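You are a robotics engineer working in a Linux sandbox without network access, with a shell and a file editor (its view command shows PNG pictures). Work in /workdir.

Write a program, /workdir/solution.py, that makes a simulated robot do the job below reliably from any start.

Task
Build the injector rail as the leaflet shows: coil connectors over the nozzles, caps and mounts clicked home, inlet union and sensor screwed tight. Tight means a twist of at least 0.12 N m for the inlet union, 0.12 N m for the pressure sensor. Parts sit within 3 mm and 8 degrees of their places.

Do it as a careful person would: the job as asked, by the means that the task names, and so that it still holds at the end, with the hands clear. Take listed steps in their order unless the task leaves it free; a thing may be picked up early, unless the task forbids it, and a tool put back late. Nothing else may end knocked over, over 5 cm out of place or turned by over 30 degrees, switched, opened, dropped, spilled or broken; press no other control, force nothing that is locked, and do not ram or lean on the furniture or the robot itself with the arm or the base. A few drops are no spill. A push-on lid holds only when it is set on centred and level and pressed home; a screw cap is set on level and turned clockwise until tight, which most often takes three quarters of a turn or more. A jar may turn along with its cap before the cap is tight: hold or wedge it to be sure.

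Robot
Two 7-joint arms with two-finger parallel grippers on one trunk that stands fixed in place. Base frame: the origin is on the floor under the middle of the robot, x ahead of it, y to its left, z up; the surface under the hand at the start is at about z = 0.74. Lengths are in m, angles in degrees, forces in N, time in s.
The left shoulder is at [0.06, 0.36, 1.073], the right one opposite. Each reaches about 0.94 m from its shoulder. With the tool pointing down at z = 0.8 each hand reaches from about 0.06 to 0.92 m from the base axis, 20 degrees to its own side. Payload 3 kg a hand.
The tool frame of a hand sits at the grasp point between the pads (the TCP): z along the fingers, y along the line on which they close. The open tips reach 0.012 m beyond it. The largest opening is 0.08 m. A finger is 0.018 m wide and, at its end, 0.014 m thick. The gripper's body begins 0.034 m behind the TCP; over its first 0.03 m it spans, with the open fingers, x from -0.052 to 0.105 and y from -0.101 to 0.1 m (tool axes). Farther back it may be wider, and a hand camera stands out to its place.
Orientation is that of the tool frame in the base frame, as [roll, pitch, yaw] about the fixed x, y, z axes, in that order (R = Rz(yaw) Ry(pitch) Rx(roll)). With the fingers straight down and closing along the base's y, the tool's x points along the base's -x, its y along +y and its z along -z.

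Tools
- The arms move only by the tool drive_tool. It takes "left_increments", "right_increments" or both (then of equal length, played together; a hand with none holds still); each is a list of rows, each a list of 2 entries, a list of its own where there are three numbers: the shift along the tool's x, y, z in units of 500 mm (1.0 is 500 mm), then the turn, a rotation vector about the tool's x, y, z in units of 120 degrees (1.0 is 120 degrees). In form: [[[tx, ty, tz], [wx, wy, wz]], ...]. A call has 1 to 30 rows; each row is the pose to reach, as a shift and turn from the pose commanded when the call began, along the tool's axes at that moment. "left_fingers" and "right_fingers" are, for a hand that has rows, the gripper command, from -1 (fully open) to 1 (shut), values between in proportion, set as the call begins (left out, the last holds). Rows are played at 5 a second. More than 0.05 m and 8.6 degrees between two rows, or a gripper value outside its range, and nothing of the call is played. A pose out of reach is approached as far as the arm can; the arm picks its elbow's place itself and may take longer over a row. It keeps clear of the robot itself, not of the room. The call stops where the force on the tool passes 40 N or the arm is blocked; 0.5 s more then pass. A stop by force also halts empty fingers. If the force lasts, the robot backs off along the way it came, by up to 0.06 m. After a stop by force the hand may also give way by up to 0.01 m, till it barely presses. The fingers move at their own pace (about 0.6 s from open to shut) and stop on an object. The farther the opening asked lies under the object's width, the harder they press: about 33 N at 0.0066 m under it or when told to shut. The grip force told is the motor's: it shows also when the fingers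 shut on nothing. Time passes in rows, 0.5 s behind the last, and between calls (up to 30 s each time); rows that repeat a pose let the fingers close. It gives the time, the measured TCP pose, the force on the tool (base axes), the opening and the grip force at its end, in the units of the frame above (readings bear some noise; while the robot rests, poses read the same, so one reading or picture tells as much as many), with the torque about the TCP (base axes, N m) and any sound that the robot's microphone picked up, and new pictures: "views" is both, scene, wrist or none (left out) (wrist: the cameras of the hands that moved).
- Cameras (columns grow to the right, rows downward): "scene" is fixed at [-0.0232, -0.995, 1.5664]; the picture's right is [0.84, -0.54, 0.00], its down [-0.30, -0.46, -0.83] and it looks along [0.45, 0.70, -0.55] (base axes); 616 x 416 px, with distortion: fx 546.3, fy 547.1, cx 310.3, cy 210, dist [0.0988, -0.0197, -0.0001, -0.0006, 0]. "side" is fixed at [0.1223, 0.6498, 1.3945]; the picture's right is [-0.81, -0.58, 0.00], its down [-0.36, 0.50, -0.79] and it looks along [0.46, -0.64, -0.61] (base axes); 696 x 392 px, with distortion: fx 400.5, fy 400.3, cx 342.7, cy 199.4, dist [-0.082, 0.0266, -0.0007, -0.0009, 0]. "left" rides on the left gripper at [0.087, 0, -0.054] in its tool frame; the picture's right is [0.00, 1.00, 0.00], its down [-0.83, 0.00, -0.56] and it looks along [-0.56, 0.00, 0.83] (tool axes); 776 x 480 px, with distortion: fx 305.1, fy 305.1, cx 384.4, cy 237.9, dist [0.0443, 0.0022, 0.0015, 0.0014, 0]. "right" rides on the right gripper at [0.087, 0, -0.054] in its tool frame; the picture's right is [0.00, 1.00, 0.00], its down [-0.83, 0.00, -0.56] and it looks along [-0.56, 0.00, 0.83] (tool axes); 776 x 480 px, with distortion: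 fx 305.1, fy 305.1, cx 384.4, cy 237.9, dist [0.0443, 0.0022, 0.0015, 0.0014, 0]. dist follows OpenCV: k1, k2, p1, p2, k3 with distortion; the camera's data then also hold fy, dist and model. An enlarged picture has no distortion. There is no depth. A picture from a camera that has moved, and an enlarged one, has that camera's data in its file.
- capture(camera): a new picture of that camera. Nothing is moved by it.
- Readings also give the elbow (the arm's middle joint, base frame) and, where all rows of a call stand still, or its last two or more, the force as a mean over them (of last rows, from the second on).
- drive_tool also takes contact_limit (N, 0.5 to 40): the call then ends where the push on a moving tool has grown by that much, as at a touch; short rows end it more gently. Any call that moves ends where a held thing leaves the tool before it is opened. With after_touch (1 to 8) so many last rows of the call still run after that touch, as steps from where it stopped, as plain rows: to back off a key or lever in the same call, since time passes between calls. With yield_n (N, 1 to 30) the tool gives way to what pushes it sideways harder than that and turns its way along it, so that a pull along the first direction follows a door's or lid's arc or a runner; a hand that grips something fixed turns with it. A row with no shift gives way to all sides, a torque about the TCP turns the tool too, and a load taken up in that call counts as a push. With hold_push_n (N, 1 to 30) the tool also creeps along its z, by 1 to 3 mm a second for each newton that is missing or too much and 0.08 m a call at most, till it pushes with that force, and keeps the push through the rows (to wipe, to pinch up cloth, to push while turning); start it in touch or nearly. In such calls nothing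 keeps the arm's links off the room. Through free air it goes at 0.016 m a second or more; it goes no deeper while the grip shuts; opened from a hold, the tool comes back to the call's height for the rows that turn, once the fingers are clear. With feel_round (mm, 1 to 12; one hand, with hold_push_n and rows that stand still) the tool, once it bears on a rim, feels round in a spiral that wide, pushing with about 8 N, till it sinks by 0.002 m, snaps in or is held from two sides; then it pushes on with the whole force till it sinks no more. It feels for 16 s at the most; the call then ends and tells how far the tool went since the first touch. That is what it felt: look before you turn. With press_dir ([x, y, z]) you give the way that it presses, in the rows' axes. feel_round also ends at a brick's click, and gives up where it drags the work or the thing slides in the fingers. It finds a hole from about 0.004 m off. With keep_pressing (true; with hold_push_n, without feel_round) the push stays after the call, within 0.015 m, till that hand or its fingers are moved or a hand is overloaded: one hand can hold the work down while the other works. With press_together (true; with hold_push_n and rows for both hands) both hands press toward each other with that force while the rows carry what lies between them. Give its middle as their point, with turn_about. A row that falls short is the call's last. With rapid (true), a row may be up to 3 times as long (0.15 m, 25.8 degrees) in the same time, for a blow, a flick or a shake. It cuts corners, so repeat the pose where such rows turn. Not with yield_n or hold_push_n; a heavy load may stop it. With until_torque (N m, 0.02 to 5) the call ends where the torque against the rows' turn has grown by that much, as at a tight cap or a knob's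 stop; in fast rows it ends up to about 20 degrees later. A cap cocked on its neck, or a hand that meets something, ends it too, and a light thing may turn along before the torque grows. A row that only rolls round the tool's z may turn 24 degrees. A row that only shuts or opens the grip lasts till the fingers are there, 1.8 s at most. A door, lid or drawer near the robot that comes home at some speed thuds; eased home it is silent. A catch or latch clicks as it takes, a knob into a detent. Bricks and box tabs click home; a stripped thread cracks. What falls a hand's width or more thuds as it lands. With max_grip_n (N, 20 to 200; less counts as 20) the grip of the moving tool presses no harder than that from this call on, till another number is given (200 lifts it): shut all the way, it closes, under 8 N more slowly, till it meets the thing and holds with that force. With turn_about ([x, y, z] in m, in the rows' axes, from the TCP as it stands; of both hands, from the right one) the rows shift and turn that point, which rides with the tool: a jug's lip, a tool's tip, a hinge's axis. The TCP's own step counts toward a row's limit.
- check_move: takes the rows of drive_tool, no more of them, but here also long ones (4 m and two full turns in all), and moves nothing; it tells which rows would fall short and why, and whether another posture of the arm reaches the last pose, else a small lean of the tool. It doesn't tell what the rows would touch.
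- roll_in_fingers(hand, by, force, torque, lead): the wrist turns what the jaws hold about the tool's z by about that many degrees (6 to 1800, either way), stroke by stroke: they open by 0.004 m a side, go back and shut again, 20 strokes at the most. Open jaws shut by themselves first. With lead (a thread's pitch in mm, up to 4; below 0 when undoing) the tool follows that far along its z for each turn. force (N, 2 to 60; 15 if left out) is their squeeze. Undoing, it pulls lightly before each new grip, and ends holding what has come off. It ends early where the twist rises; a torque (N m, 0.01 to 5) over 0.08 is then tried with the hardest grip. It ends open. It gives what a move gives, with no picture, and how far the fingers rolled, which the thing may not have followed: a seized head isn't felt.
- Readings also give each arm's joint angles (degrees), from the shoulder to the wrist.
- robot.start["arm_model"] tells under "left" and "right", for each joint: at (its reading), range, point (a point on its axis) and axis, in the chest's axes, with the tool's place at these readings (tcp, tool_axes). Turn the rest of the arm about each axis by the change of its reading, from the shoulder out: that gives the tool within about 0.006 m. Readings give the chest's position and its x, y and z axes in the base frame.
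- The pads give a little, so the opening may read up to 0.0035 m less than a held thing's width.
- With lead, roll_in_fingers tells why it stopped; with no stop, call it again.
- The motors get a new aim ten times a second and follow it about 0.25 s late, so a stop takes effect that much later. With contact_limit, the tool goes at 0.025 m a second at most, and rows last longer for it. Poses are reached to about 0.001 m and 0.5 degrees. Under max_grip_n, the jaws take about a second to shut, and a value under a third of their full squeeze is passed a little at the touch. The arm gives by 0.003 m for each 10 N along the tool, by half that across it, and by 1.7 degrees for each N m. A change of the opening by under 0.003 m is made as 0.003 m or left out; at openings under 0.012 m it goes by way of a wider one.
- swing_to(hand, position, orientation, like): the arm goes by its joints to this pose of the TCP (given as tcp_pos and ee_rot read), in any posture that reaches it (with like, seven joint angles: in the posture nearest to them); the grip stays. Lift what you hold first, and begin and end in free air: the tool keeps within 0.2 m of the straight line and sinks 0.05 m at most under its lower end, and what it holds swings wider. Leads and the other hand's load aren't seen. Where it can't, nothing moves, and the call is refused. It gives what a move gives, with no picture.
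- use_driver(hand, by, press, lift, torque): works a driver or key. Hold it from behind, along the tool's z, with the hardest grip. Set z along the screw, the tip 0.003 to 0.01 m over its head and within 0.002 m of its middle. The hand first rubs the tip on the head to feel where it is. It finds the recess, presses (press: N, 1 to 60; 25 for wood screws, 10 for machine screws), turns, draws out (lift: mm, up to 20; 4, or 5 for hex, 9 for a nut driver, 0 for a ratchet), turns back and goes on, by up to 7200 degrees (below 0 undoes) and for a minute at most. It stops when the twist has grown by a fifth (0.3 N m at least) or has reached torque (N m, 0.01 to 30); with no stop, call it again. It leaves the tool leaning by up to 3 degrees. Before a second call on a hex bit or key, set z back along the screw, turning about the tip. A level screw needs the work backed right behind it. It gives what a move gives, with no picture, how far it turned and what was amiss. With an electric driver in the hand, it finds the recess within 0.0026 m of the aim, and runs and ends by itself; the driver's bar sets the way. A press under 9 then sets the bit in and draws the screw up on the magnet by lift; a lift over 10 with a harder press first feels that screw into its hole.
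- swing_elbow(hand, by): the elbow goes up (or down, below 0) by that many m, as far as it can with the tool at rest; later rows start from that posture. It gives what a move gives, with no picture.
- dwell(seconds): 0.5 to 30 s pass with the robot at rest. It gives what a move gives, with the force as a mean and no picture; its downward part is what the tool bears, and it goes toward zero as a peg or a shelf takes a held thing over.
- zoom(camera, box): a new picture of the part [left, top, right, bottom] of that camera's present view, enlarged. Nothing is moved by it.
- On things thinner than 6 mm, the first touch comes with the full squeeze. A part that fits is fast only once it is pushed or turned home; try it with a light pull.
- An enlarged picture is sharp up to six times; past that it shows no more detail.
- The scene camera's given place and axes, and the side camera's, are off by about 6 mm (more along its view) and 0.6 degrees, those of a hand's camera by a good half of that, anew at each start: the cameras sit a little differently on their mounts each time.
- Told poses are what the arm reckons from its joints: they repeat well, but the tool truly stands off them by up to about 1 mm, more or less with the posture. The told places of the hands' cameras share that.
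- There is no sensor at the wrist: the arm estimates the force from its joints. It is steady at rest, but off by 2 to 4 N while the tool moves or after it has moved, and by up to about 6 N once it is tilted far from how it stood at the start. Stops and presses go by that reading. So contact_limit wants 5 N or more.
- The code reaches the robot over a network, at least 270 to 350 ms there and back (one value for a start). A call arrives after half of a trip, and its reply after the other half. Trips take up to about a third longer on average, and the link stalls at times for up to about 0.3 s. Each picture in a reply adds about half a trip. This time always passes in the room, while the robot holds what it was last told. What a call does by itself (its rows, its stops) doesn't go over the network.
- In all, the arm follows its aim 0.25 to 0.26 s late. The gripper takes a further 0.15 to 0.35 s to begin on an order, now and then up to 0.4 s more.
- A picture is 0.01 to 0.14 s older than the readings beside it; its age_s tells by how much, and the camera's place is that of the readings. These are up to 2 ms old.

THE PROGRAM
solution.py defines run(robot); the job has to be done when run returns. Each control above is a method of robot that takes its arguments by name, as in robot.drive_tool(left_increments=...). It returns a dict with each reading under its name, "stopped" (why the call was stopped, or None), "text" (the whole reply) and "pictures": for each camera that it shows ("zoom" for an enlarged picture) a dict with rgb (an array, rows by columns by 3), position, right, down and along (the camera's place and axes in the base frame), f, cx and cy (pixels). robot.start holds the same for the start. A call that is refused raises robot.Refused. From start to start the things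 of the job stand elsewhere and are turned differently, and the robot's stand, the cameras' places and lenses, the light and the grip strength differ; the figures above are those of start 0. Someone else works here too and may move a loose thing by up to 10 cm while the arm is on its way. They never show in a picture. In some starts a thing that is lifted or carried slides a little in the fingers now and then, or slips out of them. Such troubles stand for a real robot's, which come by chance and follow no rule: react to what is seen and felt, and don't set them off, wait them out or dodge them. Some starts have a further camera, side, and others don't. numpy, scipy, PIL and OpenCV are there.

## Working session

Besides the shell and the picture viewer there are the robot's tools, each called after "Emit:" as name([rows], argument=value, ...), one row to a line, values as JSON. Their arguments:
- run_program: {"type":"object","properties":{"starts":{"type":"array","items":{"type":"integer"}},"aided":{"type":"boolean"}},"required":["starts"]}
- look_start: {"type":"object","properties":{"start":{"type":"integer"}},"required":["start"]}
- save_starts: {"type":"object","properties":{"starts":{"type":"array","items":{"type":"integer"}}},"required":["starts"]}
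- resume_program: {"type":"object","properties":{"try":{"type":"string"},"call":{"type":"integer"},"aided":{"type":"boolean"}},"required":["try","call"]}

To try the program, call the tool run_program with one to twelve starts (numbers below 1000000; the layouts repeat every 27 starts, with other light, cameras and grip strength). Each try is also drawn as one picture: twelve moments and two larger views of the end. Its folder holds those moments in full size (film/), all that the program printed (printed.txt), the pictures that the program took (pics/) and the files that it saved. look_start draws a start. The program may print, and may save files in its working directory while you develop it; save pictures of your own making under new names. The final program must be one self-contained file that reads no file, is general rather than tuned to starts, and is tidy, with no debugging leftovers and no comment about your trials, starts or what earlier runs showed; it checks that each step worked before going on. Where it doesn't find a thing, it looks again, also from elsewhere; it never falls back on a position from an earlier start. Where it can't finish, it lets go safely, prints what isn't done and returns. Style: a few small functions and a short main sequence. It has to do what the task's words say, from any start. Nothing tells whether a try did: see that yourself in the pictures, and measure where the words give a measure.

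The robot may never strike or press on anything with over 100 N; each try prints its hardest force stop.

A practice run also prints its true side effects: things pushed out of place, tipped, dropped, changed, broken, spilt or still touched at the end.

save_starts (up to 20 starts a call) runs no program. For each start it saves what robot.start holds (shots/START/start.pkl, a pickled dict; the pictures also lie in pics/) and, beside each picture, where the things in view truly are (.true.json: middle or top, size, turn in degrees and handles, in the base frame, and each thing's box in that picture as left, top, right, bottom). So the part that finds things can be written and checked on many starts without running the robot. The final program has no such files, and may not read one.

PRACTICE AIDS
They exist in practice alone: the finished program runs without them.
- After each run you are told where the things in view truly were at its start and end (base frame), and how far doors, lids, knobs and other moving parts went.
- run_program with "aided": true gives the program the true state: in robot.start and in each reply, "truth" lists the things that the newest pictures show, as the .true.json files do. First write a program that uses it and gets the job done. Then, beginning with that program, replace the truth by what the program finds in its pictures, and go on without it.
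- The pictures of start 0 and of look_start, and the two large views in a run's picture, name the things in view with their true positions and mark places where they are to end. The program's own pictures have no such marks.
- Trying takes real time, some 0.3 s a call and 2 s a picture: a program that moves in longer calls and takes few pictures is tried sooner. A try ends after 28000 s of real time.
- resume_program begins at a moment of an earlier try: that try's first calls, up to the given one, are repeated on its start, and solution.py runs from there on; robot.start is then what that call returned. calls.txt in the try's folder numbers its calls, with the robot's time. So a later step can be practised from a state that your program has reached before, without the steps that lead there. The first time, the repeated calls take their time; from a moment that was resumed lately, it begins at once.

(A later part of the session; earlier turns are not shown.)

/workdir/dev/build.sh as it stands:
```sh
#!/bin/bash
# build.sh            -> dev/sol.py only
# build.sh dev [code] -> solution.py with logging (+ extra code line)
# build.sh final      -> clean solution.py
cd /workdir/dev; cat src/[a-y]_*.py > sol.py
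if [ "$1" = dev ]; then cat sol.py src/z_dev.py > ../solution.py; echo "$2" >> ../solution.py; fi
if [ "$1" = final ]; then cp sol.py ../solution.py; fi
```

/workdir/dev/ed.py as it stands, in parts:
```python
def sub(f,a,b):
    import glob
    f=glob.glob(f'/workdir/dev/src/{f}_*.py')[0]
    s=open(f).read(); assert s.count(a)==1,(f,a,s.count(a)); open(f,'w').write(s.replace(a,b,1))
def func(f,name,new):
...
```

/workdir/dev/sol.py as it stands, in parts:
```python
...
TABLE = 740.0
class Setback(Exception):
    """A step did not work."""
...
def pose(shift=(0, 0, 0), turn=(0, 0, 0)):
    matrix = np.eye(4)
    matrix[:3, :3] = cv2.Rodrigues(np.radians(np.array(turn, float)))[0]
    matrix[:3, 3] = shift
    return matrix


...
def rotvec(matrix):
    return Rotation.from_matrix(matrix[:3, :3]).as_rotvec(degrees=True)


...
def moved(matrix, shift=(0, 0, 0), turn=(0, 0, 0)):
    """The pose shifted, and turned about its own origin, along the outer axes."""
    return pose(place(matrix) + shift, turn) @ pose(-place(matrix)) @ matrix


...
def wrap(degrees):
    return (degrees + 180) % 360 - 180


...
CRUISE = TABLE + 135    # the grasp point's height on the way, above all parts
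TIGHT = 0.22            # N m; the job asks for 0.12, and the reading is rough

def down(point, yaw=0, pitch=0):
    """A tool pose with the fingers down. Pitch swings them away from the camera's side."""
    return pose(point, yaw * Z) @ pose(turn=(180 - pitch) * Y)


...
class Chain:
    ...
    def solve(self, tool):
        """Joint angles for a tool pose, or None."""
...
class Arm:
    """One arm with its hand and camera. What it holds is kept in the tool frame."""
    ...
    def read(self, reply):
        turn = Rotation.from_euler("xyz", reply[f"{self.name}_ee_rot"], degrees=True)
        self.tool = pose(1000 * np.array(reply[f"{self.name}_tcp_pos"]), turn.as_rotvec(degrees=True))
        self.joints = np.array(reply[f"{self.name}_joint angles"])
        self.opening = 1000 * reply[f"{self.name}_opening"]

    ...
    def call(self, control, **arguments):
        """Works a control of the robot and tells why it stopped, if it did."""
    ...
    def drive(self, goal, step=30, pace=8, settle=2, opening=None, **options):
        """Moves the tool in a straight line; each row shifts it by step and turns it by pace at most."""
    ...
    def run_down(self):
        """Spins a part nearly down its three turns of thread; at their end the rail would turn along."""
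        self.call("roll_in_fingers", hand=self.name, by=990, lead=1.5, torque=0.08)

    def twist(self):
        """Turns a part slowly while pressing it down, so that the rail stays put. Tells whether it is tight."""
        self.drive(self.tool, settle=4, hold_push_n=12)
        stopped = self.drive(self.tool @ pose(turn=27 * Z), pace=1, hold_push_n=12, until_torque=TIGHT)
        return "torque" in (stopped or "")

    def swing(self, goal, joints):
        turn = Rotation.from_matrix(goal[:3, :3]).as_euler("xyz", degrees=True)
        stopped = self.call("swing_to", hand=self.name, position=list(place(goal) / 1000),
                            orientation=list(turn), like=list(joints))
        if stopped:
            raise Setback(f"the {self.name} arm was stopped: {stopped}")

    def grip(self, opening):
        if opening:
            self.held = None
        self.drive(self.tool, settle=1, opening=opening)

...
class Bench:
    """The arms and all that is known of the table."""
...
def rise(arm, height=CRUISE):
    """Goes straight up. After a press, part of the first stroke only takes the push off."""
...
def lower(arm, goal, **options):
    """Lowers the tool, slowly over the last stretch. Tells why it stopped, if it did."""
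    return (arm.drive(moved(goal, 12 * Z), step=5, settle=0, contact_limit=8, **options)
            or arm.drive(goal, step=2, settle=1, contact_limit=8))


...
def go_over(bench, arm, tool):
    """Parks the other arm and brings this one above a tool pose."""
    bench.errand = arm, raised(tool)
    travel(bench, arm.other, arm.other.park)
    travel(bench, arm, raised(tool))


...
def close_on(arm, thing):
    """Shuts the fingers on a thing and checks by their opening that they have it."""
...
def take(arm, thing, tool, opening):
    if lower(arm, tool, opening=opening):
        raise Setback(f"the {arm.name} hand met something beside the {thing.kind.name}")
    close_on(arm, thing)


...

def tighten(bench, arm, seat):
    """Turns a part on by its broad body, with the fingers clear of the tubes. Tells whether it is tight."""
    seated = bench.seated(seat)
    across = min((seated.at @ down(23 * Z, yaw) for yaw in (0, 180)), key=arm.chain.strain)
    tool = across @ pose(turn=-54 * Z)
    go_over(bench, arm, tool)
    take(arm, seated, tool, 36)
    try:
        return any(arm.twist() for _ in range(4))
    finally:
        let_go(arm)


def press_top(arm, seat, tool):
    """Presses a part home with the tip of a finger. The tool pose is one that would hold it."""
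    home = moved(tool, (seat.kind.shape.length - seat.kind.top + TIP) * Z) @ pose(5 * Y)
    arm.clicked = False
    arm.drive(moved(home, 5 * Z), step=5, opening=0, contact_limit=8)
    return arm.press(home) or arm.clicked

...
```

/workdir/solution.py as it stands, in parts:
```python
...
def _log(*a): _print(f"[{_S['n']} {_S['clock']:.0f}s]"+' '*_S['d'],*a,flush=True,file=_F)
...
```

```bash
cd /workdir/runs; grep -h "roll_in" 035_*/log.txt 032_*/log.txt | tr -s ' ' | sed -E 's/F \[[^]]*\]//' | cut -c1-170; grep -h roll_in 031_*/log.txt | tr -s ' ' | sed -E 's/F \[[^]]*\]//' | cut -c1-220 | head -20
```

```text
[150 329s] < roll_in_fingers left [443.2 -7.2 55.2]  op 19.2 0.0 [ -8. 40. 48. 127. -54. 36. -174.] ['fingers rolled: 990.0', 'strokes: 6']
[224 547s] < roll_in_fingers left [546.2 154.8 53.9]  op 33.8 0.0 [ -28. 39. 47. 127. -52. 36. -193.] ['fingers rolled: 980.0', 'strokes: 6']
[117 376s] < roll_in_fingers right [ 656. -199.8 54.3]  op 19.5 0.2 [ 38. 39. -23. 110. 26. 36. 112.] ['fingers rolled: 960.0', 'strokes: 6']
[221 670s] < roll_in_fingers right [681.4 -5.1 54.8]  op 34.7 0.0 [ 44. 52. -18. 83. 20. 48. 114.] ['fingers rolled: 960.0', 'strokes: 6']
[87 289s] < roll_in_fingers left [627.6 -87.1 56.7]  op 19.6 0.0 [ 9. 61. 40. 79. -43. 56. -195.] ['fingers rolled: 970.0', 'strokes: 6']
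[196 618s] < roll_in_fingers right [ 440.1 -105.5 55.1]  op 34.4 0.1 [ 77. 25. -36. 142. 40. 23. 119.] ['fingers rolled: 990.0', 'strokes: 6']
[97 268s] < roll_in_fingers left [734.3 54.6 54.2]  op 19.4 0.1 [ 0. 62. 35. 72. -38. 58. -188.] ['fingers rolled: 951.0', 'strokes: 8']
[187 527s] < roll_in_fingers left [558.5 108.1 54.5]  op 34.6 0.1 [ -22. 42. 47. 121. -51. 39. -192.] ['fingers rolled: 970.0', 'strokes: 6']
[124 324s] < roll_in_fingers left [647.9 186.4 56.5]  op 19.4 0.1 [ -23. 45. 41. 110. -45. 41. -181.] ['fingers rolled: 990.0', 'strokes: 6']
[206 565s] < roll_in_fingers left [640.5 -6. 55.4]  op 34.6 0.0 [ -2. 56. 42. 91. -46. 50. -188.] ['fingers rolled: 990.0', 'strokes: 6']
[149 411s] < roll_in_fingers left [652.6 -90.6 52.9]  op 19.5 0.0 [ 12. 64. 38. 72. -40. 57. -190.] ['fingers rolled: 970.0', 'strokes: 6']
[263 737s] < roll_in_fingers left [779.3 56.5 54.4]  op 34.6 0.1 [ 7. 69. 30. 55. -33. 62. -194.] ['fingers rolled: 970.0', 'strokes: 6']
[144 329s] < roll_in_fingers left [441.5 -6.7 56.5]  op 19.6 0.0 [ -8. 40. 48. 127. -54. 36. -174.] ['fingers rolled: 990.0', 'strokes: 6']
[193 517s] < roll_in_fingers left [537. 162.4 54.5]  op 34.6 0.0 [ -31. 39. 49. 129. -53. 35. -196.] ['fingers rolled: 990.0', 'strokes: 6']
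[108 359s] < roll_in_fingers right [ 654.1 -199.6 55.1]  op 19.5 0.0 [ 39. 39. -24. 111. 26. 35. 112.] ['fingers rolled: 960.0', 'strokes: 6']
[166 549s] < roll_in_fingers right [638.6 -7. 54.8]  op 34.7 0.0 [ 48. 46. -19. 95. 21. 42. 116.] ['fingers rolled: 970.0', 'strokes: 6']
[100 329s] < roll_in_fingers left [628.2 -86.7 55.5]  op 19.2 0.0 [ 9. 61. 40. 79. -43. 56. -195.] ['fingers rolled: 970.0', 'strokes: 6']
[158 526s] < roll_in_fingers right [ 455.9 -172.8 55.4]  op 34.4 0.0 [ 52. 19. -22. 147. 25. 18. 115.] ['fingers rolled: 990.0', 'strokes: 6']
[94 270s] < roll_in_fingers left [738.4 54.3 54.7]  op 19.4 0.1 [ 1. 63. 35. 72. -38. 57. -189.] ['fingers rolled: 950.0', 'strokes: 6']
[145 458s] < roll_in_fingers left [551.5 106.1 54.4]  op 34.6 0.1 [ -22. 43. 48. 122. -53. 39. -199.] ['fingers rolled: 980.0', 'strokes: 6']
[125 339s] < roll_in_fingers left [649.2 186.4 56.3]  op 19.4 0.0 [ -23. 45. 41. 110. -45. 40. -181.] ['fingers rolled: 990.0', 'strokes: 6']
[183 556s] < roll_in_fingers left [649.1 -5.9 56.7]  op 34.6 0.0 [ -1. 56. 40. 89. -44. 51. -184.] ['fingers rolled: 990.0', 'strokes: 6']
[146 414s] < roll_in_fingers left [652.6 -88.5 54.2]  op 19.5 0.1 [ 12. 63. 37. 73. -41. 56. -190.] ['fingers rolled: 970.0', 'strokes: 6']
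[218 677s] < roll_in_fingers left [772.9 65.5 54.3]  op 33.8 0.1 [ 4. 68. 33. 60. -34. 61. -191.] ['fingers rolled: 960.0', 'strokes: 6']
[167 418s] < roll_in_fingers left [599.5 77.7 56.6]  op 19.4 0.2 [ -4. 41. 32. 111. -32. 38. -103.] ['fingers rolled: 720.0', 'strokes: 5']
[168 453s] < roll_in_fingers left [599.8 79. 55.2]  op 19.4 0.1 [ -3. 40. 30. 111. -30. 37. -98.] ['fingers rolled: 353.0', 'strokes: 5', 'stopped: it turns too hard, or the strokes slip, at about 0.19 N m']
[221 613s] < roll_in_fingers right [ 591.3 -115.4 56.1]  op 34.8 0.0 [ 38. 33. -13. 119. 15. 30. 46.] ['fingers rolled: 720.0', 'strokes: 5']
[222 656s] < roll_in_fingers right [ 589.7 -116.9 55.3]  op 34.6 0.1 [ 13. 32. 11. 119. -10. 29. -36.] ['fingers rolled: 366.0', 'strokes: 5', 'stopped: it turns too hard, or the strokes slip, at about 0.23 N m']
[172 481s] < roll_in_fingers left [630.5 -89.6 55.8]  op 19.2 0.0 [ 16. 58. 30. 78. -32. 53. -130.] ['fingers rolled: 720.0', 'strokes: 5']
[173 537s] < roll_in_fingers left [628.6 -89.3 52.3]  op 0.0 34.0 [ 26. 54. 17. 80. -18. 50. -58.] ['fingers rolled: 458.0', 'strokes: 5', 'stopped: the grip shut on nothing']
[187 603s] < roll_in_fingers right [ 625. -106. 51.7]  op 0.0 34.2 [ 52. 41. -28. 109. 31. 38. 51.] ['fingers rolled: 276.0', 'strokes: 4', 'stopped: the grip shut on nothing']
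[218 738s] < roll_in_fingers right [613.2 -94.6 51.2]  op 0.0 33.6 [ 22. 36. 4. 112. -3. 32. -46.] ['fingers rolled: 479.0', 'strokes: 5', 'stopped: the grip shut on nothing']
[259 907s] < roll_in_fingers left [620.6 -80.4 53. ]  op 18.9 0.1 [46. 50. -9. 85. 10. 46. 94.] ['fingers rolled: 382.0', 'strokes: 8', 'stopped: it turns too hard, or the strokes slip, at about 0.33 N m']
[273 1005s] < roll_in_fingers left [620.2 -79.5 56.5]  op 19.6 0.1 [ 12. 56. 33. 84. -36. 51. -140.] ['fingers rolled: 720.0', 'strokes: 6']
[274 1053s] < roll_in_fingers left [620.5 -78.2 54.2]  op 0.0 0.0 [ 26. 51. 15. 85. -17. 46. -43.] ['fingers rolled: 302.0', 'strokes: 5', 'stopped: the grip shut on nothing']
[163 401s] < roll_in_fingers left [527.7 80.6 55.2]  op 18.9 0.0 [ -7. 34. 35. 125. -36. 32. -114.] ['fingers rolled: 720.0', 'strokes: 5']
[164 445s] < roll_in_fingers left [527.5 81.9 53.7]  op 19.3 0.0 [ -11. 37. 40. 124. -41. 35. -134.] ['fingers rolled: 369.0', 'strokes: 6', 'stopped: it turns too hard, or the strokes slip, at about 0.28 N m']
[208 587s] < roll_in_fingers left [380.9 -41.7 55.3]  op 34.4 0.0 [ 10. 32. 37. 131. -42. 28. -104.] ['fingers rolled: 720.0', 'strokes: 5']
[209 640s] < roll_in_fingers left [381.9 -40. 53.9]  op 34.2 0.0 [ 28. 26. 20. 132. -22. 25. -12.] ['fingers rolled: 374.0', 'strokes: 7', 'stopped: it turns too hard, or the strokes slip, at about 0.41 N m']
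[190 469s] < roll_in_fingers right [500.1 -46. 56.5]  op 19.4 0.0 [ 48. 28. -11. 128. 15. 26. 54.] ['fingers rolled: 720.0', 'strokes: 5']
[191 518s] < roll_in_fingers right [498.6 -45.3 55.8]  op 19.7 0.1 [ 40. 27. -4. 128. 8. 25. 59.] ['fingers rolled: 540.0', 'strokes: 6']
[230 649s] < roll_in_fingers left [504.3 146.2 55.2]  op 33.7 0.1 [-10. 27. 31. 136. -34. 25. -88.] ['fingers rolled: 720.0', 'strokes: 5']
[231 692s] < roll_in_fingers left [505.3 146.5 54.7]  op 34.3 0.0 [ 13. 23. 11. 137. -12. 20. 2.] ['fingers rolled: 361.0', 'strokes: 6', 'stopped: it turns too hard, or the strokes slip, at about 0.22 N m']
[181 462s] < roll_in_fingers left [757.8 219.3 57.5]  op 19.2 0.1 [ -9. 53. 26. 84. -28. 49. -118.] ['fingers rolled: 720.0', 'strokes: 5']
```

```bash
cd /workdir/dev
cat > /tmp/e.py <<'E'
from ed import *
sub('d','TIGHT = 0.22            #','TIGHT = 0.3             #')
sub('d','''by=990, lead=1.5, torque=0.08)
''','''by=990, lead=1.5, torque=0.08)
        self.drive(self.tool @ pose(turn=-120 * Z), pace=15)    # away from the end of the wrist's range
''')
sub('d','''        self.drive(self.tool, settle=4, hold_push_n=12)
        stopped = self.drive(self.tool @ pose(turn=27 * Z), pace=1, hold_push_n=12, until_torque=TIGHT)''',
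'''        self.drive(self.tool, settle=4, hold_push_n=16)
        stopped = self.drive(self.tool @ pose(turn=20 * Z), pace=1, hold_push_n=16, until_torque=TIGHT)''')
func('g','tighten','''def tighten(bench, arm, seat):
    """Turns a part on by its broad body, with a fresh grip for each stroke, until three in a row find it tight."""
    seated = bench.seated(seat)
    across = min((seated.at @ down(23 * Z, yaw) for yaw in (0, 180)), key=arm.chain.strain)
    start = across @ pose(turn=-40 * Z)    # from here on, the fingers are clear of the tubes
    go_over(bench, arm, start)
    if lower(arm, start, opening=36):
        raise Setback(f"the {arm.name} hand met something beside the {seat.kind.name}")
    tight = 0
    for _ in range(14):
        close_on(arm, seated)
        tight = tight + 1 if arm.twist() else 0
        arm.grip(36)
        if tight == 3:
            break
        arm.drive(start @ pose(turn=rotvec(inv(start) @ arm.tool)[2] % 60 * Z), step=2, settle=1)
    rise(arm)
    return tight == 3
''')
E
cat ed.py; python /tmp/e.py 2>&1 || (cp /tmp/e.py e_.py; python e_.py)
cat > /tmp/x.py <<'E'
def _tr(a):
    r=a.robot.capture(camera=a.name); d={t['name']:t['yaw'] for t in r['truth']}
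    return np.array([d.get(_N[0],np.nan),d.get('rail body',np.nan)])
_N=[None,None]
_rd=Arm.read
def _read(a,r): _rd(a,r); a.mz=r[a.name+'_moment'][2]; a.fz=r[a.name+'_contact_force'][2]
Arm.read=_read
def _m(a):
    o=[]
    for t in (.5,.5,2): a.call('dwell',seconds=t); o.append(f'{a.mz:.2f}')
    return ' '.join(o)+f' f{a.fz:.0f}'
def _twist3(a):
    if _N[0]!=a.held.kind.name: _N[0]=a.held.kind.name; _N[1]=_tr(a)
    t0=a.tool; out=f'op{a.opening:.0f} {a.mz:.2f} |'
    a.drive(a.tool,settle=4,hold_push_n=16); out+=f' {a.mz:.2f} |'
    s=a.drive(a.tool@pose(turn=20*Z),pace=1,hold_push_n=16,until_torque=TIGHT); k='torque' in (s or '')
    out+=f" {a.mz:.2f} "; out+=_m(a)+' |'; d=rotvec(inv(t0)@a.tool)[2]; z=a.tool[2,3]-TABLE
    a.grip(36); out+=f" {a.mz:.2f} "; out+=_m(a)
    y=wrap(_N[1]-_tr(a))
    _log('XX',f"{'T' if k else '-'} {d:2.0f}/{y[0]-y[1]:3.0f}/{y[1]:2.0f} z{z:.0f}",out); return k
Arm.twist=_twist3
_B=Bench.__init__
def _init(s,r): _B(s,r); s.seats=s.seats[2:4]
Bench.__init__=_init
E
./build.sh dev "$(cat /tmp/x.py)"; python -c "import ast;ast.parse(open('/workdir/solution.py').read())"; grep -n "def tighten" -A22 sol.py
```

```text
def sub(f,a,b):
    import glob
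    f=glob.glob(f'/workdir/dev/src/{f}_*.py')[0]
    s=open(f).read(); assert s.count(a)==1,(f,a,s.count(a)); open(f,'w').write(s.replace(a,b,1))
def func(f,name,new):
    "replace a top-level function or a method"
    import glob,re
    f=glob.glob(f'/workdir/dev/src/{f}_*.py')[0]; L=open(f).read().split('\n')
    I=[i for i,l in enumerate(L) if re.match(rf'\s*(def|class) {name}\b',l)]; assert len(I)==1,(name,I); i=I[0]
    ind=len(L[i])-len(L[i].lstrip()); j=i+1
    while j<len(L) and (not L[j].strip() or len(L[j])-len(L[j].lstrip())>ind): j+=1
    if new:
        while not L[j-1].strip(): j-=1
    L[i:j]=new.strip('\n').split('\n') if new else []; open(f,'w').write('\n'.join(L))
Traceback (most recent call last):
  File "/tmp/e.py", line 1, in <module>
    from ed import *
ModuleNotFoundError: No module named 'ed'
1585:def tighten(bench, arm, seat):
1586-    """Turns a part on by its broad body, with a fresh grip for each stroke, until three in a row find it tight."""
1587-    seated = bench.seated(seat)
1588-    across = min((seated.at @ down(23 * Z, yaw) for yaw in (0, 180)), key=arm.chain.strain)
1589-    start = across @ pose(turn=-40 * Z)    # from here on, the fingers are clear of the tubes
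1590-    go_over(bench, arm, start)
1591-    if lower(arm, start, opening=36):
1592-        raise Setback(f"the {arm.name} hand met something beside the {seat.kind.name}")
1593-    tight = 0
1594-    for _ in range(14):
1595-        close_on(arm, seated)
1596-        tight = tight + 1 if arm.twist() else 0
1597-        arm.grip(36)
1598-        if tight == 3:
1599-            break
1600-        arm.drive(start @ pose(turn=rotvec(inv(start) @ arm.tool)[2] % 60 * Z), step=2, settle=1)
1601-    rise(arm)
1602-    return tight == 3
1603-
1604-
1605-def press_top(arm, seat, tool):
1606-    """Presses a part home with the tip of a finger. The tool pose is one that would hold it."""
1607-    home = moved(tool, (seat.kind.shape.length - seat.kind.top + TIP) * Z) @ pose(5 * Y)
```

Emit:
run_program(starts=[325,316,330,319], aided=true)

```text
start 325: the program ran to its end; ended at 957 s after 395 calls; force stops 0; side effects: none; picture: runs/036_start325/film.png
truly, at the start (base frame, m): rail body middle [0.548, -0.141, 0.771], turned -153.0 degrees; plunger middle [0.644, -0.26, 0.757], turned -15.0 degrees; injector coil middle [0.706, 0.22, 0.754], turned -138.0 degrees; plunger middle [0.434, -0.289, 0.757], turned 71.0 degrees; injector coil middle [0.772, -0.044, 0.754], turned -35.0 degrees; plunger middle [0.778, -0.287, 0.757], turned -43.0 degrees; injector coil middle [0.626, 0.264, 0.754], turned 146.0 degrees; plunger middle [0.56, -0.423, 0.757], turned -125.0 degrees; injector coil middle [0.705, 0.1, 0.754], turned -127.0 degrees; rubber mount middle [0.815, -0.172, 0.75], turned -133.0 degrees; rubber mount middle [0.471, -0.319, 0.75], turned -80.0 degrees; inlet union middle [0.821, -0.418, 0.749], turned 67.0 degrees; pressure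 sensor middle [0.713, -0.083, 0.751], turned -73.0 degrees; coil cap middle [0.762, 0.027, 0.748], turned -96.0 degrees; coil cap middle [0.559, 0.009, 0.748], turned 175.0 degrees; coil cap middle [0.499, 0.04, 0.748], turned 28.0 degrees
truly, at the end (base frame, m): rail body middle [0.541, -0.134, 0.771], turned -160.0 degrees; plunger middle [0.644, -0.26, 0.757], turned -15.0 degrees; injector coil middle [0.706, 0.22, 0.754], turned -138.0 degrees; plunger middle [0.434, -0.289, 0.757], turned 71.0 degrees; injector coil middle [0.772, -0.044, 0.754], turned -35.0 degrees; plunger middle [0.778, -0.287, 0.757], turned -43.0 degrees; injector coil middle [0.626, 0.264, 0.754], turned 146.0 degrees; plunger middle [0.56, -0.423, 0.757], turned -125.0 degrees; injector coil middle [0.705, 0.1, 0.754], turned -127.0 degrees; rubber mount middle [0.815, -0.172, 0.75], turned -133.0 degrees; rubber mount middle [0.471, -0.319, 0.75], turned -80.0 degrees; inlet union middle [0.627, -0.091, 0.781], turned -100.0 degrees; pressure sensor middle [0.446, -0.156, 0.781], turned 180.0 degrees; coil cap middle [0.762, 0.027, 0.748], turned -96.0 degrees; coil cap middle [0.559, 0.009, 0.748], turned 175.0 degrees; coil cap middle [0.499, 0.04, 0.748], turned 28.0 degrees
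[394] The rail is built.
[395] END real 1147 cpu 142

start 316: the program ran to its end; ended at 986 s after 439 calls; force stops 4, the hardest at 40 N; side effects: none; picture: runs/036_start316/film.png
truly, at the start (base frame, m): rail body middle [0.48, 0.081, 0.771], turned 62.0 degrees; plunger middle [0.749, -0.093, 0.757], turned -128.0 degrees; injector coil middle [0.647, 0.264, 0.754], turned -144.0 degrees; plunger middle [0.631, 0.046, 0.757], turned 123.0 degrees; injector coil middle [0.665, 0.117, 0.754], turned 147.0 degrees; plunger middle [0.671, -0.049, 0.757], turned 20.0 degrees; injector coil middle [0.563, 0.284, 0.754], turned 8.0 degrees; plunger middle [0.601, 0.047, 0.757], turned 152.0 degrees; injector coil middle [0.571, 0.353, 0.754], turned 68.0 degrees; rubber mount middle [0.694, -0.299, 0.75], turned 82.0 degrees; rubber mount middle [0.428, -0.118, 0.75], turned 65.0 degrees; inlet union middle [0.437, -0.339, 0.749], turned 67.0 degrees; pressure sensor middle [0.424, -0.23, 0.751], turned 76.0 degrees; coil cap middle [0.764, -0.036, 0.748], turned -68.0 degrees; coil cap middle [0.643, 0.472, 0.748], turned 134.0 degrees; coil cap middle [0.705, 0.183, 0.748], turned 84.0 degrees
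truly, at the end (base frame, m): rail body middle [0.484, 0.085, 0.771], turned 60.0 degrees; plunger middle [0.749, -0.093, 0.757], turned -128.0 degrees; injector coil middle [0.647, 0.264, 0.754], turned -144.0 degrees; plunger middle [0.631, 0.046, 0.757], turned 123.0 degrees; injector coil middle [0.665, 0.117, 0.754], turned 147.0 degrees; plunger middle [0.671, -0.049, 0.757], turned 20.0 degrees; injector coil middle [0.563, 0.284, 0.754], turned 8.0 degrees; plunger middle [0.601, 0.047, 0.757], turned 152.0 degrees; injector coil middle [0.571, 0.353, 0.754], turned 68.0 degrees; rubber mount middle [0.694, -0.299, 0.75], turned 82.0 degrees; rubber mount middle [0.428, -0.118, 0.75], turned 65.0 degrees; inlet union middle [0.445, -0.003, 0.781], turned -77.0 degrees; pressure sensor middle [0.543, 0.162, 0.781], turned 14.0 degrees; coil cap middle [0.764, -0.036, 0.748], turned -68.0 degrees; coil cap middle [0.643, 0.472, 0.748], turned 134.0 degrees; coil cap middle [0.705, 0.183, 0.748], turned 84.0 degrees
[437] The rail is built.
[438] END real 1220 cpu 145

start 330: the program ran to its end; ended at 965 s after 407 calls; force stops 0; side effects: none; picture: runs/036_start330/film.png
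truly, at the start (base frame, m): rail body middle [0.661, 0.09, 0.771], turned -90.0 degrees; plunger middle [0.832, 0.021, 0.757], turned 22.0 degrees; injector coil middle [0.513, 0.042, 0.754], turned -167.0 degrees; plunger middle [0.583, -0.072, 0.757], turned -40.0 degrees; injector coil middle [0.599, 0.27, 0.754], turned 120.0 degrees; plunger middle [0.774, -0.083, 0.757], turned -144.0 degrees; injector coil middle [0.577, 0.338, 0.754], turned 19.0 degrees; plunger middle [0.741, -0.005, 0.757], turned -125.0 degrees; injector coil middle [0.807, 0.435, 0.754], turned -44.0 degrees; rubber mount middle [0.56, -0.021, 0.75], turned -22.0 degrees; rubber mount middle [0.5, -0.354, 0.75], turned 110.0 degrees; inlet union middle [0.773, 0.127, 0.749], turned 93.0 degrees; pressure sensor middle [0.542, -0.101, 0.751], turned 84.0 degrees; coil cap middle [0.562, 0.187, 0.748], turned 113.0 degrees; coil cap middle [0.562, 0.114, 0.748], turned 55.0 degrees; coil cap middle [0.822, 0.094, 0.748], turned 167.0 degrees
truly, at the end (base frame, m): rail body middle [0.663, 0.088, 0.771], turned -91.0 degrees; plunger middle [0.832, 0.021, 0.757], turned 22.0 degrees; injector coil middle [0.513, 0.042, 0.754], turned -167.0 degrees; plunger middle [0.583, -0.072, 0.757], turned -40.0 degrees; injector coil middle [0.599, 0.27, 0.754], turned 120.0 degrees; plunger middle [0.774, -0.083, 0.757], turned -144.0 degrees; injector coil middle [0.577, 0.338, 0.754], turned 19.0 degrees; plunger middle [0.741, -0.005, 0.757], turned -125.0 degrees; injector coil middle [0.807, 0.435, 0.754], turned -44.0 degrees; rubber mount middle [0.56, -0.021, 0.75], turned -22.0 degrees; rubber mount middle [0.5, -0.354, 0.75], turned 110.0 degrees; inlet union middle [0.654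, 0.184, 0.781], turned -46.0 degrees; pressure sensor middle [0.649, -0.008, 0.781], turned 53.0 degrees; coil cap middle [0.562, 0.187, 0.748], turned 113.0 degrees; coil cap middle [0.562, 0.114, 0.748], turned 55.0 degrees; coil cap middle [0.822, 0.094, 0.748], turned 167.0 degrees
[81] Setback: the left hand did not get hold of the inlet union.
[405] The rail is built.
[406] END real 1127 cpu 113

start 319: the program ran to its end; ended at 1164 s after 482 calls; force stops 2, the hardest at 40 N; side effects: none; picture: runs/036_start319/film.png
truly, at the start (base frame, m): rail body middle [0.638, -0.104, 0.771], turned 95.0 degrees; plunger middle [0.487, -0.003, 0.757], turned 64.0 degrees; injector coil middle [0.627, 0.149, 0.754], turned -21.0 degrees; plunger middle [0.579, -0.495, 0.757], turned 107.0 degrees; injector coil middle [0.659, 0.338, 0.754], turned 107.0 degrees; plunger middle [0.468, -0.255, 0.757], turned -43.0 degrees; injector coil middle [0.519, 0.127, 0.754], turned -94.0 degrees; plunger middle [0.422, -0.163, 0.757], turned 57.0 degrees; injector coil middle [0.601, 0.283, 0.754], turned -65.0 degrees; rubber mount middle [0.436, -0.307, 0.75], turned -57.0 degrees; rubber mount middle [0.394, -0.403, 0.75], turned 139.0 degrees; inlet union middle [0.51, -0.166, 0.749], turned -164.0 degrees; pressure sensor middle [0.747, -0.042, 0.751], turned -105.0 degrees; coil cap middle [0.538, 0.028, 0.748], turned -99.0 degrees; coil cap middle [0.717, 0.145, 0.748], turned -107.0 degrees; coil cap middle [0.706, 0.093, 0.748], turned 8.0 degrees
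truly, at the end (base frame, m): rail body middle [0.641, -0.105, 0.771], turned 95.0 degrees; plunger middle [0.487, -0.003, 0.757], turned 64.0 degrees; injector coil middle [0.627, 0.149, 0.754], turned -21.0 degrees; plunger middle [0.579, -0.495, 0.757], turned 107.0 degrees; injector coil middle [0.659, 0.338, 0.754], turned 107.0 degrees; plunger middle [0.468, -0.255, 0.757], turned -43.0 degrees; injector coil middle [0.519, 0.127, 0.754], turned -94.0 degrees; plunger middle [0.422, -0.163, 0.757], turned 57.0 degrees; injector coil middle [0.601, 0.283, 0.754], turned -65.0 degrees; rubber mount middle [0.436, -0.307, 0.75], turned -57.0 degrees; rubber mount middle [0.394, -0.403, 0.75], turned 139.0 degrees; inlet union middle [0.661, -0.2, 0.781], turned 61.0 degrees; pressure sensor middle [0.644, -0.008, 0.781], turned 144.0 degrees; coil cap middle [0.538, 0.028, 0.748], turned -99.0 degrees; coil cap middle [0.717, 0.145, 0.748], turned -107.0 degrees; coil cap middle [0.706, 0.093, 0.748], turned 8.0 degrees
[481] The rail is built.
[482] END real 1366 cpu 156
```

```bash
cd /workdir/runs; for d in 036_*; do echo $d; grep -E "XX|TIGHTEN|40 N" $d/log.txt | tr -s ' ' | sed -E 's/^\[([0-9]+) [0-9]+s\]/\1/; s/XX //; s/0\.([0-9][0-9])/.\1/g' | cut -c1-200; done
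```

```text
036_start316
157 TIGHTEN left inlet union(-96, -11.5)
172 - 20/ -6/ 0 z41 op22 .01 | .00 | .13 .12 .12 .12 f16 | .05 .05 .05 .04 f-0
180 < dwell right [ 380. -350. 290.1] F [-1.2, 0.1, -0.2] op 35.6 0.0 ['stopped (left hand): the force on the tool passed its limit at 40 N (the readings are from after the stop); the commanded pose i
185 T 5/ -6/ 0 z32 op22 .01 | .04 | -.01 -.06 -.08 .00 f-1 | -.03 -.03 -.02 -.02 f-0
198 - 20/ 21/ 0 z43 op19 -.06 | -.09 | .02 .01 .02 .03 f16 | .01 -.01 .00 .00 f-1
211 T 6/ 21/ 0 z34 op21 .17 | .04 | -.03 -.02 -.04 -.03 f0 | -.03 -.02 -.02 -.03 f-0
224 - 20/ 45/ 0 z42 op19 .14 | .14 | -.09 -.09 -.08 -.09 f15 | -.04 -.05 -.06 -.06 f-0
232 < dwell right [ 379.9 -350. 290.1] F [-1.1, -0.7, -0.8] op 35.6 0.1 ['stopped (left hand): the force on the tool passed its limit at 40 N (the readings are from after the stop); the commanded pose
237 T 3/ 45/ 1 z31 op21 .05 | .20 | .04 .01 .06 .04 f-2 | .00 -.01 -.01 -.01 f-1
250 - 20/ 67/ 1 z43 op19 -.02 | .01 | -.09 -.10 -.12 -.14 f16 | -.20 -.19 -.19 -.19 f-1
254 < drive_tool left [444.5 -5.8 34.2] F [-1.3, -2.3, 0.5] op 21.4 22.6 ['stopped in row 3 (left hand): the force on the tool passed its limit at 40 N (the readings are from after the stop); the comm
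263 T 8/ 70/ 1 z33 op21 .13 | -.06 | .19 .21 .20 .22 f1 | .16 .16 .16 .16 f0
276 T 16/ 91/ 1 z41 op20 -.11 | .11 | .11 .15 .15 .16 f0 | .13 .14 .13 .14 f0
289 T 0/ 91/ 1 z44 op19 -.05 | -.02 | -.02 .03 .03 .03 f-0 | .02 .02 .02 .03 f-0
326 TIGHTEN left pressure sensor(96, -11.5)
341 - 20/ 17/ 0 z44 op22 .00 | -.03 | .06 .07 .08 .08 f16 | .15 .15 .15 .16 f-0
354 - 20/ 37/ 0 z36 op23 -.04 | -.04 | .05 .03 .02 .03 f15 | .06 .05 .05 .06 f-0
367 - 20/ 56/ 0 z36 op23 -.06 | -.08 | -.08 -.12 -.12 -.11 f18 | -.04 -.04 -.04 -.06 f-1
369 < drive_tool left [542.8 162.3 31.6] F [0.0, -0.6, -0.5] op 35.6 0.1 ['stopped in row 3 (left hand): the force on the tool passed its limit at 40 N (the readings are from after the stop); the comm
380 T 9/ 63/ 1 z31 op23 .05 | .07 | .07 .04 .04 .04 f-1 | .08 .08 .07 .09 f-0
393 - 20/ 81/ 1 z43 op22 -.05 | -.05 | .04 .00 .00 -.06 f16 | -.06 -.05 -.06 -.05 f-2
406 T 9/ 90/ 0 z36 op23 .10 | .08 | .12 .18 .17 .18 f-1 | .08 .07 .08 .08 f-1
419 T 2/ 91/ 0 z43 op22 -.01 | .00 | -.05 -.03 -.03 -.03 f-1 | -.03 -.04 -.04 -.04 f-1
432 T 1/ 91/ 0 z43 op22 -.04 | -.01 | -.10 -.07 -.07 -.08 f-1 | -.10 -.09 -.11 -.10 f-1
036_start319
105 TIGHTEN right inlet union(-96, -11.5)
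120 - 20/ 23/ 0 z41 op22 .14 | .11 | .26 .27 .27 .28 f16 | .26 .26 .26 .26 f0
133 - 20/ 48/ 1 z34 op22 .02 | .05 | .06 .06 .05 .05 f16 | .08 .08 .07 .08 f-0
146 T 2/ 61/ 1 z31 op22 -.16 | -.03 | .16 .14 .14 .20 f-1 | .16 .15 .15 .15 f-1
159 - 20/ 88/ 0 z43 op19 -.06 | .01 | .23 .24 .24 .22 f17 | .20 .20 .19 .20 f-2
172 T 2/ 87/ 1 z34 op21 .03 | -.10 | .15 .18 .17 .15 f-1 | .20 .19 .20 .19 f-1
185 T 2/ 90/ 1 z44 op19 -.31 | -.21 | -.12 -.11 -.11 -.12 f-1 | -.10 -.10 -.10 -.11 f-1
198 T 9/ 99/ 1 z42 op19 .11 | .07 | .09 .09 .12 .13 f-2 | .17 .17 .17 .17 f-2
246 TIGHTEN right pressure sensor(96, -11.5)
261 - 20/ 21/ 0 z44 op22 .12 | .16 | .28 .27 .26 .26 f15 | .29 .29 .30 .29 f-2
274 - 20/ 43/-1 z34 op23 -.04 | -.07 | .06 .05 .05 .06 f16 | .06 .06 .07 .06 f-1
287 - 20/ 64/-1 z35 op23 -.18 | -.16 | .04 .04 .01 .04 f15 | .01 .01 .01 .01 f-0
300 T 14/ 81/-1 z35 op23 -.19 | -.26 | .17 .18 .18 .18 f-2 | .16 .17 .17 .17 f-2
313 T 10/ 90/ 0 z43 op22 -.19 | -.23 | .03 .04 .03 .05 f-1 | .05 .05 .04 .06 f-1
326 - 20/112/-1 z43 op22 -.09 | -.08 | -.14 -.14 -.14 -.14 f16 | -.12 -.12 -.11 -.12 f-0
339 - 20/132/-1 z35 op23 .01 | -.07 | .09 .10 .10 .10 f16 | .13 .13 .13 .14 f-0
341 < drive_tool right [642.5 -6.9 31.9] F [-0.3, -1.9, 0.4] op 35.9 0.0 ['stopped in row 2 (right hand): the force on the tool passed its limit at 40 N (the readings are from after the stop); the com
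344 < drive_tool right [643.3 -6.5 31.5] F [-2.9, -0.5, -0.1] op 22.6 27.2 ['stopped in row 5 (right hand): the force on the tool passed its limit at 40 N (the readings are from after the stop); the c
352 - 3/136/-1 z32 op23 .07 | .19 | .10 .10 .13 .14 f-0 | .09 .09 .09 .09 f0
365 - 20/157/-1 z44 op22 -.03 | -.08 | .02 .02 .02 .01 f16 | .01 .00 .00 .00 f-0
378 - 20/179/-2 z35 op23 -.04 | .11 | .26 .27 .27 .28 f15 | .24 .25 .24 .24 f0
391 - 20/-161/-1 z35 op23 -.03 | -.01 | .04 .04 .05 .04 f16 | .05 .04 .04 .04 f-1
404 - 20/-142/-3 z34 op23 .00 | -.10 | .07 .03 .00 -.01 f14 | -.06 -.06 -.05 -.06 f-2
417 T 16/-128/-3 z34 op23 .07 | .01 | .11 .07 .06 .02 f-2 | .08 .08 .09 .08 f-2
430 T 2/-128/-3 z44 op22 -.28 | -.29 | -.25 -.29 -.30 -.32 f-2 | -.16 -.16 -.16 -.16 f-2
436 TIGHTEN right pressure sensor(96, -11.5)
450 T 2/-127/-3 z44 op22 .13 | -.03 | .16 .16 .16 .15 f-1 | .14 .13 .13 .13 f-1
463 T 1/-127/-3 z44 op22 -.05 | -.10 | .03 -.01 -.02 -.02 f-2 | .16 .16 .16 .16 f-2
476 T 1/-128/-3 z43 op22 .06 | .03 | .02 .04 .03 .02 f-2 | .14 .13 .13 .13 f-2
036_start325
103 TIGHTEN right inlet union(-96, -11.5)
118 - 20/ 19/ 0 z44 op19 .14 | .14 | .18 .19 .17 .15 f16 | .16 .16 .17 .14 f0
131 T 2/ 19/ 0 z36 op22 .04 | .06 | .31 .19 .34 .20 f1 | .22 .20 .22 .21 f1
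144 - 20/ 40/ 0 z43 op19 .09 | .10 | .16 .16 .16 .16 f14 | .16 .15 .15 .15 f0
157 T 1/ 40/ 1 z36 op21 .36 | .32 | .27 .35 .35 .44 f1 | .22 .24 .22 .23 f1
170 - 20/ 60/ 1 z42 op19 .11 | .10 | .06 .06 .02 .02 f16 | .04 .05 .05 .05 f1
183 T 2/ 60/ 1 z36 op21 -.09 | -.07 | .03 .01 .07 .11 f0 | .20 .23 .21 .20 f0
196 - 20/ 83/ 1 z42 op19 .17 | .15 | .17 .17 .16 .15 f16 | .08 .07 .09 .07 f-1
209 T 15/ 88/ 0 z34 op22 .37 | .24 | .02 .07 -.10 .07 f0 | .06 .06 .05 .06 f0
222 T 4/ 99/ 2 z43 op20 -.04 | .24 | .17 .23 .23 .30 f1 | .09 .10 .09 .10 f1
235 T 3/ 98/ 6 z43 op19 .42 | .40 | .12 .16 .20 .24 f0 | .09 .08 .07 .08 f1
283 TIGHTEN right pressure sensor(96, -11.5)
298 - 20/ 18/ 0 z44 op22 .21 | .20 | .12 .15 .13 .13 f16 | .14 .14 .15 .13 f0
311 - 20/ 40/ 0 z37 op23 .07 | .06 | .14 .12 .15 .12 f18 | .14 .15 .17 .14 f2
324 - 20/ 61/ 0 z38 op23 .23 | .26 | .13 .14 .13 .11 f17 | .07 .06 .07 .08 f1
337 T 13/ 73/ 0 z38 op23 .08 | .08 | .27 .28 .26 .25 f-0 | .15 .17 .16 .17 f-0
350 - 20/ 92/ 0 z44 op22 .22 | .22 | .19 .07 .06 .06 f16 | .04 .06 .04 .05 f-1
363 T 3/ 95/ 0 z37 op23 .17 | .14 | .15 .19 .23 .25 f1 | .23 .22 .23 .22 f1
376 T 0/ 95/ 0 z44 op22 .04 | .07 | -.14 -.18 -.18 -.17 f0 | -.01 -.03 -.01 .02 f0
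389 T 1/ 95/ 0 z44 op22 .09 | .10 | .06 .11 .12 .13 f-0 | .15 .15 .14 .14 f-0
036_start330
127 TIGHTEN left inlet union(-96, -11.5)
142 - 20/ 0/ 0 z42 op21 -.04 | .00 | .21 .21 .20 .20 f16 | .20 .20 .21 .18 f0
155 - 20/ 12/ 0 z35 op22 .18 | .10 | .16 .19 .09 .04 f15 | .13 .13 .13 .14 f-1
168 T 1/ 15/ 0 z36 op21 -.15 | -.06 | .07 .01 .05 .17 f-1 | .03 .02 .02 .03 f-1
181 - 20/ 41/ 0 z43 op19 .05 | .03 | -.01 .00 -.01 -.01 f14 | -.01 -.02 -.01 -.01 f0
194 T 4/ 41/ 0 z36 op21 -.12 | -.19 | .14 .15 .18 .24 f-1 | .14 .13 .15 .14 f-1
207 - 20/ 65/ 0 z43 op19 -.06 | -.07 | -.01 -.03 -.03 -.03 f15 | -.06 -.05 -.05 -.05 f0
220 T 15/ 73/-1 z35 op22 -.03 | -.01 | .02 -.05 .02 .00 f-2 | -.06 -.05 -.06 -.07 f-2
233 T 17/ 96/ 0 z43 op19 -.07 | -.02 | -.03 .01 .03 .02 f-1 | -.12 -.11 -.11 -.10 f-1
246 T 0/ 96/-1 z44 op19 -.01 | .05 | .09 .17 .19 .20 f-0 | -.01 -.01 -.01 -.02 f-0
294 TIGHTEN left pressure sensor(96, -11.5)
309 - 20/ 21/ 0 z44 op22 .10 | .07 | -.08 -.09 -.07 -.07 f16 | -.08 -.08 -.07 -.08 f-1
322 - 20/ 44/ 0 z37 op22 -.06 | -.06 | .00 .01 .00 .00 f16 | .00 .01 -.01 -.01 f-1
335 - 20/ 64/ 0 z35 op22 -.05 | -.05 | .04 .05 .07 .03 f16 | .04 .05 .05 .05 f-0
348 T 10/ 74/ 1 z36 op22 -.01 | .05 | .17 .16 .17 .21 f-0 | .07 .07 .07 .07 f-1
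361 - 20/ 91/ 1 z45 op22 -.01 | .04 | .15 .13 .15 .14 f16 | .05 .04 .05 .05 f-2
374 T 1/ 91/ 2 z35 op23 .14 | .13 | -.05 -.06 -.05 -.02 f-0 | -.02 -.03 -.02 -.02 f-0
387 T 12/ 92/ 1 z43 op22 -.02 | .07 | .07 .08 .06 .07 f-0 | .03 .04 .05 .04 f-1
400 T 3/ 92/ 1 z44 op22 .00 | .04 | -.13 -.11 -.12 -.10 f-1 | -.01 .01 -.01 .00 f-1
```

```bash
cd /workdir/runs; sed -n '326,358p' 036_start316/calls.txt | cut -c1-260; cd ../dev; ./lg 036_start316 326 358 XX
```

```text
326 765.5 s zoom
327 769.1 s swing_to
328 773.1 s drive_tool
329 775.4 s drive_tool
330 777.1 s drive_tool
331 777.4 s capture
332 779.5 s drive_tool
333 785.8 s drive_tool
334 787.1 s dwell
335 788.5 s dwell
336 791.4 s dwell
337 793.7 s drive_tool
338 795.1 s dwell
339 796.4 s dwell
340 799.3 s dwell
341 799.6 s capture
342 801.1 s drive_tool
343 802.4 s drive_tool
344 804.0 s drive_tool
345 805.9 s drive_tool
346 813.0 s drive_tool
347 814.3 s dwell
348 815.7 s dwell
349 818.6 s dwell
350 821.1 s drive_tool
351 822.4 s dwell
352 823.8 s dwell
353 826.7 s dwell
354 827.0 s capture
355 828.5 s drive_tool
356 830.4 s drive_tool
357 832.1 s drive_tool
358 833.9 s drive_tool
[326 764s] presence pressure sensor 0.63
[326 764s] TIGHTEN left pressure sensor(96, -11.5)
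[330 777s] < drive_tool left [541.9 162.2 44.3] F [-0.2, -0.8, -0.6] op 22.0 23.7 []
[332 780s] < drive_tool left [542.1 162.1 44.2] F [-6.3, 2.0, 16.1] op 22.0 23.2 []
[333 786s] < drive_tool left [542.4 161.9 44.1] F [-3.0, 2.8, 16.0] op 22.0 22.7 []
[344 804s] < drive_tool left [541.5 162.6 36.8] F [-0.7, -0.2, -1.3] op 22.8 23.2 []
[345 806s] < drive_tool left [541.6 162.6 36.7] F [-6.5, 2.3, 15.1] op 22.8 22.9 []
[346 813s] < drive_tool left [542.3 162.1 36.6] F [-3.2, 2.0, 15.7] op 22.6 23.4 []
[357 832s] < drive_tool left [542.5 162.5 36.6] F [-0.7, -0.5, -0.1] op 22.6 23.4 []
[358 834s] < drive_tool left [542.5 162.5 36.6] F [-6.9, 2.2, 16.8] op 22.6 22.5 []
```

```bash
cd /workdir/dev
cat > /tmp/x.py <<'E'
_rd=Arm.read
def _read(a,r): _rd(a,r); a.mz=r[a.name+'_moment'][2]
Arm.read=_read
def _run(robot):
    b=Bench(robot)
    for a in b.arms:
        a.swing(down((500,250*a.side,TABLE+200)),a.chain.solve(down((500,250*a.side,TABLE+200))))
        home=a.tool
        for pre in (-3,3):
            for th in (.15,.3):
                out=[]
                for i in range(10):
                    a.drive(moved(home,12*Z)@pose(turn=-pre*Z),settle=0); a.drive(home,step=4,settle=1); m=a.mz
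                    s=a.drive(a.tool@pose(turn=12*Z),pace=1,until_torque=th)
                    out.append(f"{m*100:.0f}>{a.mz*100:.0f}"+(f"T{rotvec(inv(home)@a.tool)[2]:.0f}" if s else ''))
                _log('XX',a.name[0],'fwd' if pre>0 else 'back',th,*out)
        a.swing(a.park,a.chain.solve(a.park))
E
./build.sh dev "$(cat /tmp/x.py)"
```

```text
(no output)
```

Emit:
run_program(starts=[319,325], aided=true)

```text
start 319: the program ran to its end; ended at 547 s after 244 calls; force stops 0; side effects: none; picture: runs/037_start319/film.png
truly, at the start (base frame, m): rail body middle [0.638, -0.104, 0.771], turned 95.0 degrees; plunger middle [0.487, -0.003, 0.757], turned 64.0 degrees; injector coil middle [0.627, 0.149, 0.754], turned -21.0 degrees; plunger middle [0.579, -0.495, 0.757], turned 107.0 degrees; injector coil middle [0.659, 0.338, 0.754], turned 107.0 degrees; plunger middle [0.468, -0.255, 0.757], turned -43.0 degrees; injector coil middle [0.519, 0.127, 0.754], turned -94.0 degrees; plunger middle [0.422, -0.163, 0.757], turned 57.0 degrees; injector coil middle [0.601, 0.283, 0.754], turned -65.0 degrees; rubber mount middle [0.436, -0.307, 0.75], turned -57.0 degrees; rubber mount middle [0.394, -0.403, 0.75], turned 139.0 degrees; inlet union middle [0.51, -0.166, 0.749], turned -164.0 degrees; pressure sensor middle [0.747, -0.042, 0.751], turned -105.0 degrees; coil cap middle [0.538, 0.028, 0.748], turned -99.0 degrees; coil cap middle [0.717, 0.145, 0.748], turned -107.0 degrees; coil cap middle [0.706, 0.093, 0.748], turned 8.0 degrees
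truly, at the end (base frame, m): rail body middle [0.638, -0.104, 0.771], turned 95.0 degrees; plunger middle [0.487, -0.003, 0.757], turned 64.0 degrees; injector coil middle [0.627, 0.149, 0.754], turned -21.0 degrees; plunger middle [0.579, -0.495, 0.757], turned 107.0 degrees; injector coil middle [0.659, 0.338, 0.754], turned 107.0 degrees; plunger middle [0.468, -0.255, 0.757], turned -43.0 degrees; injector coil middle [0.519, 0.127, 0.754], turned -94.0 degrees; plunger middle [0.422, -0.163, 0.757], turned 57.0 degrees; injector coil middle [0.601, 0.283, 0.754], turned -65.0 degrees; rubber mount middle [0.436, -0.307, 0.75], turned -57.0 degrees; rubber mount middle [0.394, -0.403, 0.75], turned 139.0 degrees; inlet union middle [0.51, -0.166, 0.749], turned -164.0 degrees; pressure sensor middle [0.747, -0.042, 0.751], turned -105.0 degrees; coil cap middle [0.538, 0.028, 0.748], turned -99.0 degrees; coil cap middle [0.717, 0.145, 0.748], turned -107.0 degrees; coil cap middle [0.706, 0.093, 0.748], turned 8.0 degrees
[244] END real 339 cpu 1

start 325: the program ran to its end; ended at 550 s after 244 calls; force stops 0; side effects: none; picture: runs/037_start325/film.png
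truly, at the start (base frame, m): rail body middle [0.548, -0.141, 0.771], turned -153.0 degrees; plunger middle [0.644, -0.26, 0.757], turned -15.0 degrees; injector coil middle [0.706, 0.22, 0.754], turned -138.0 degrees; plunger middle [0.434, -0.289, 0.757], turned 71.0 degrees; injector coil middle [0.772, -0.044, 0.754], turned -35.0 degrees; plunger middle [0.778, -0.287, 0.757], turned -43.0 degrees; injector coil middle [0.626, 0.264, 0.754], turned 146.0 degrees; plunger middle [0.56, -0.423, 0.757], turned -125.0 degrees; injector coil middle [0.705, 0.1, 0.754], turned -127.0 degrees; rubber mount middle [0.815, -0.172, 0.75], turned -133.0 degrees; rubber mount middle [0.471, -0.319, 0.75], turned -80.0 degrees; inlet union middle [0.821, -0.418, 0.749], turned 67.0 degrees; pressure sensor middle [0.713, -0.083, 0.751], turned -73.0 degrees; coil cap middle [0.762, 0.027, 0.748], turned -96.0 degrees; coil cap middle [0.559, 0.009, 0.748], turned 175.0 degrees; coil cap middle [0.499, 0.04, 0.748], turned 28.0 degrees
truly, at the end (base frame, m): rail body middle [0.548, -0.141, 0.771], turned -153.0 degrees; plunger middle [0.644, -0.26, 0.757], turned -15.0 degrees; injector coil middle [0.706, 0.22, 0.754], turned -138.0 degrees; plunger middle [0.434, -0.289, 0.757], turned 71.0 degrees; injector coil middle [0.772, -0.044, 0.754], turned -35.0 degrees; plunger middle [0.778, -0.287, 0.757], turned -43.0 degrees; injector coil middle [0.626, 0.264, 0.754], turned 146.0 degrees; plunger middle [0.56, -0.423, 0.757], turned -125.0 degrees; injector coil middle [0.705, 0.1, 0.754], turned -127.0 degrees; rubber mount middle [0.815, -0.172, 0.75], turned -133.0 degrees; rubber mount middle [0.471, -0.319, 0.75], turned -80.0 degrees; inlet union middle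 [0.821, -0.418, 0.749], turned 67.0 degrees; pressure sensor middle [0.713, -0.083, 0.751], turned -73.0 degrees; coil cap middle [0.762, 0.027, 0.748], turned -96.0 degrees; coil cap middle [0.559, 0.009, 0.748], turned 175.0 degrees; coil cap middle [0.499, 0.04, 0.748], turned 28.0 degrees
[244] END real 344 cpu 2
```

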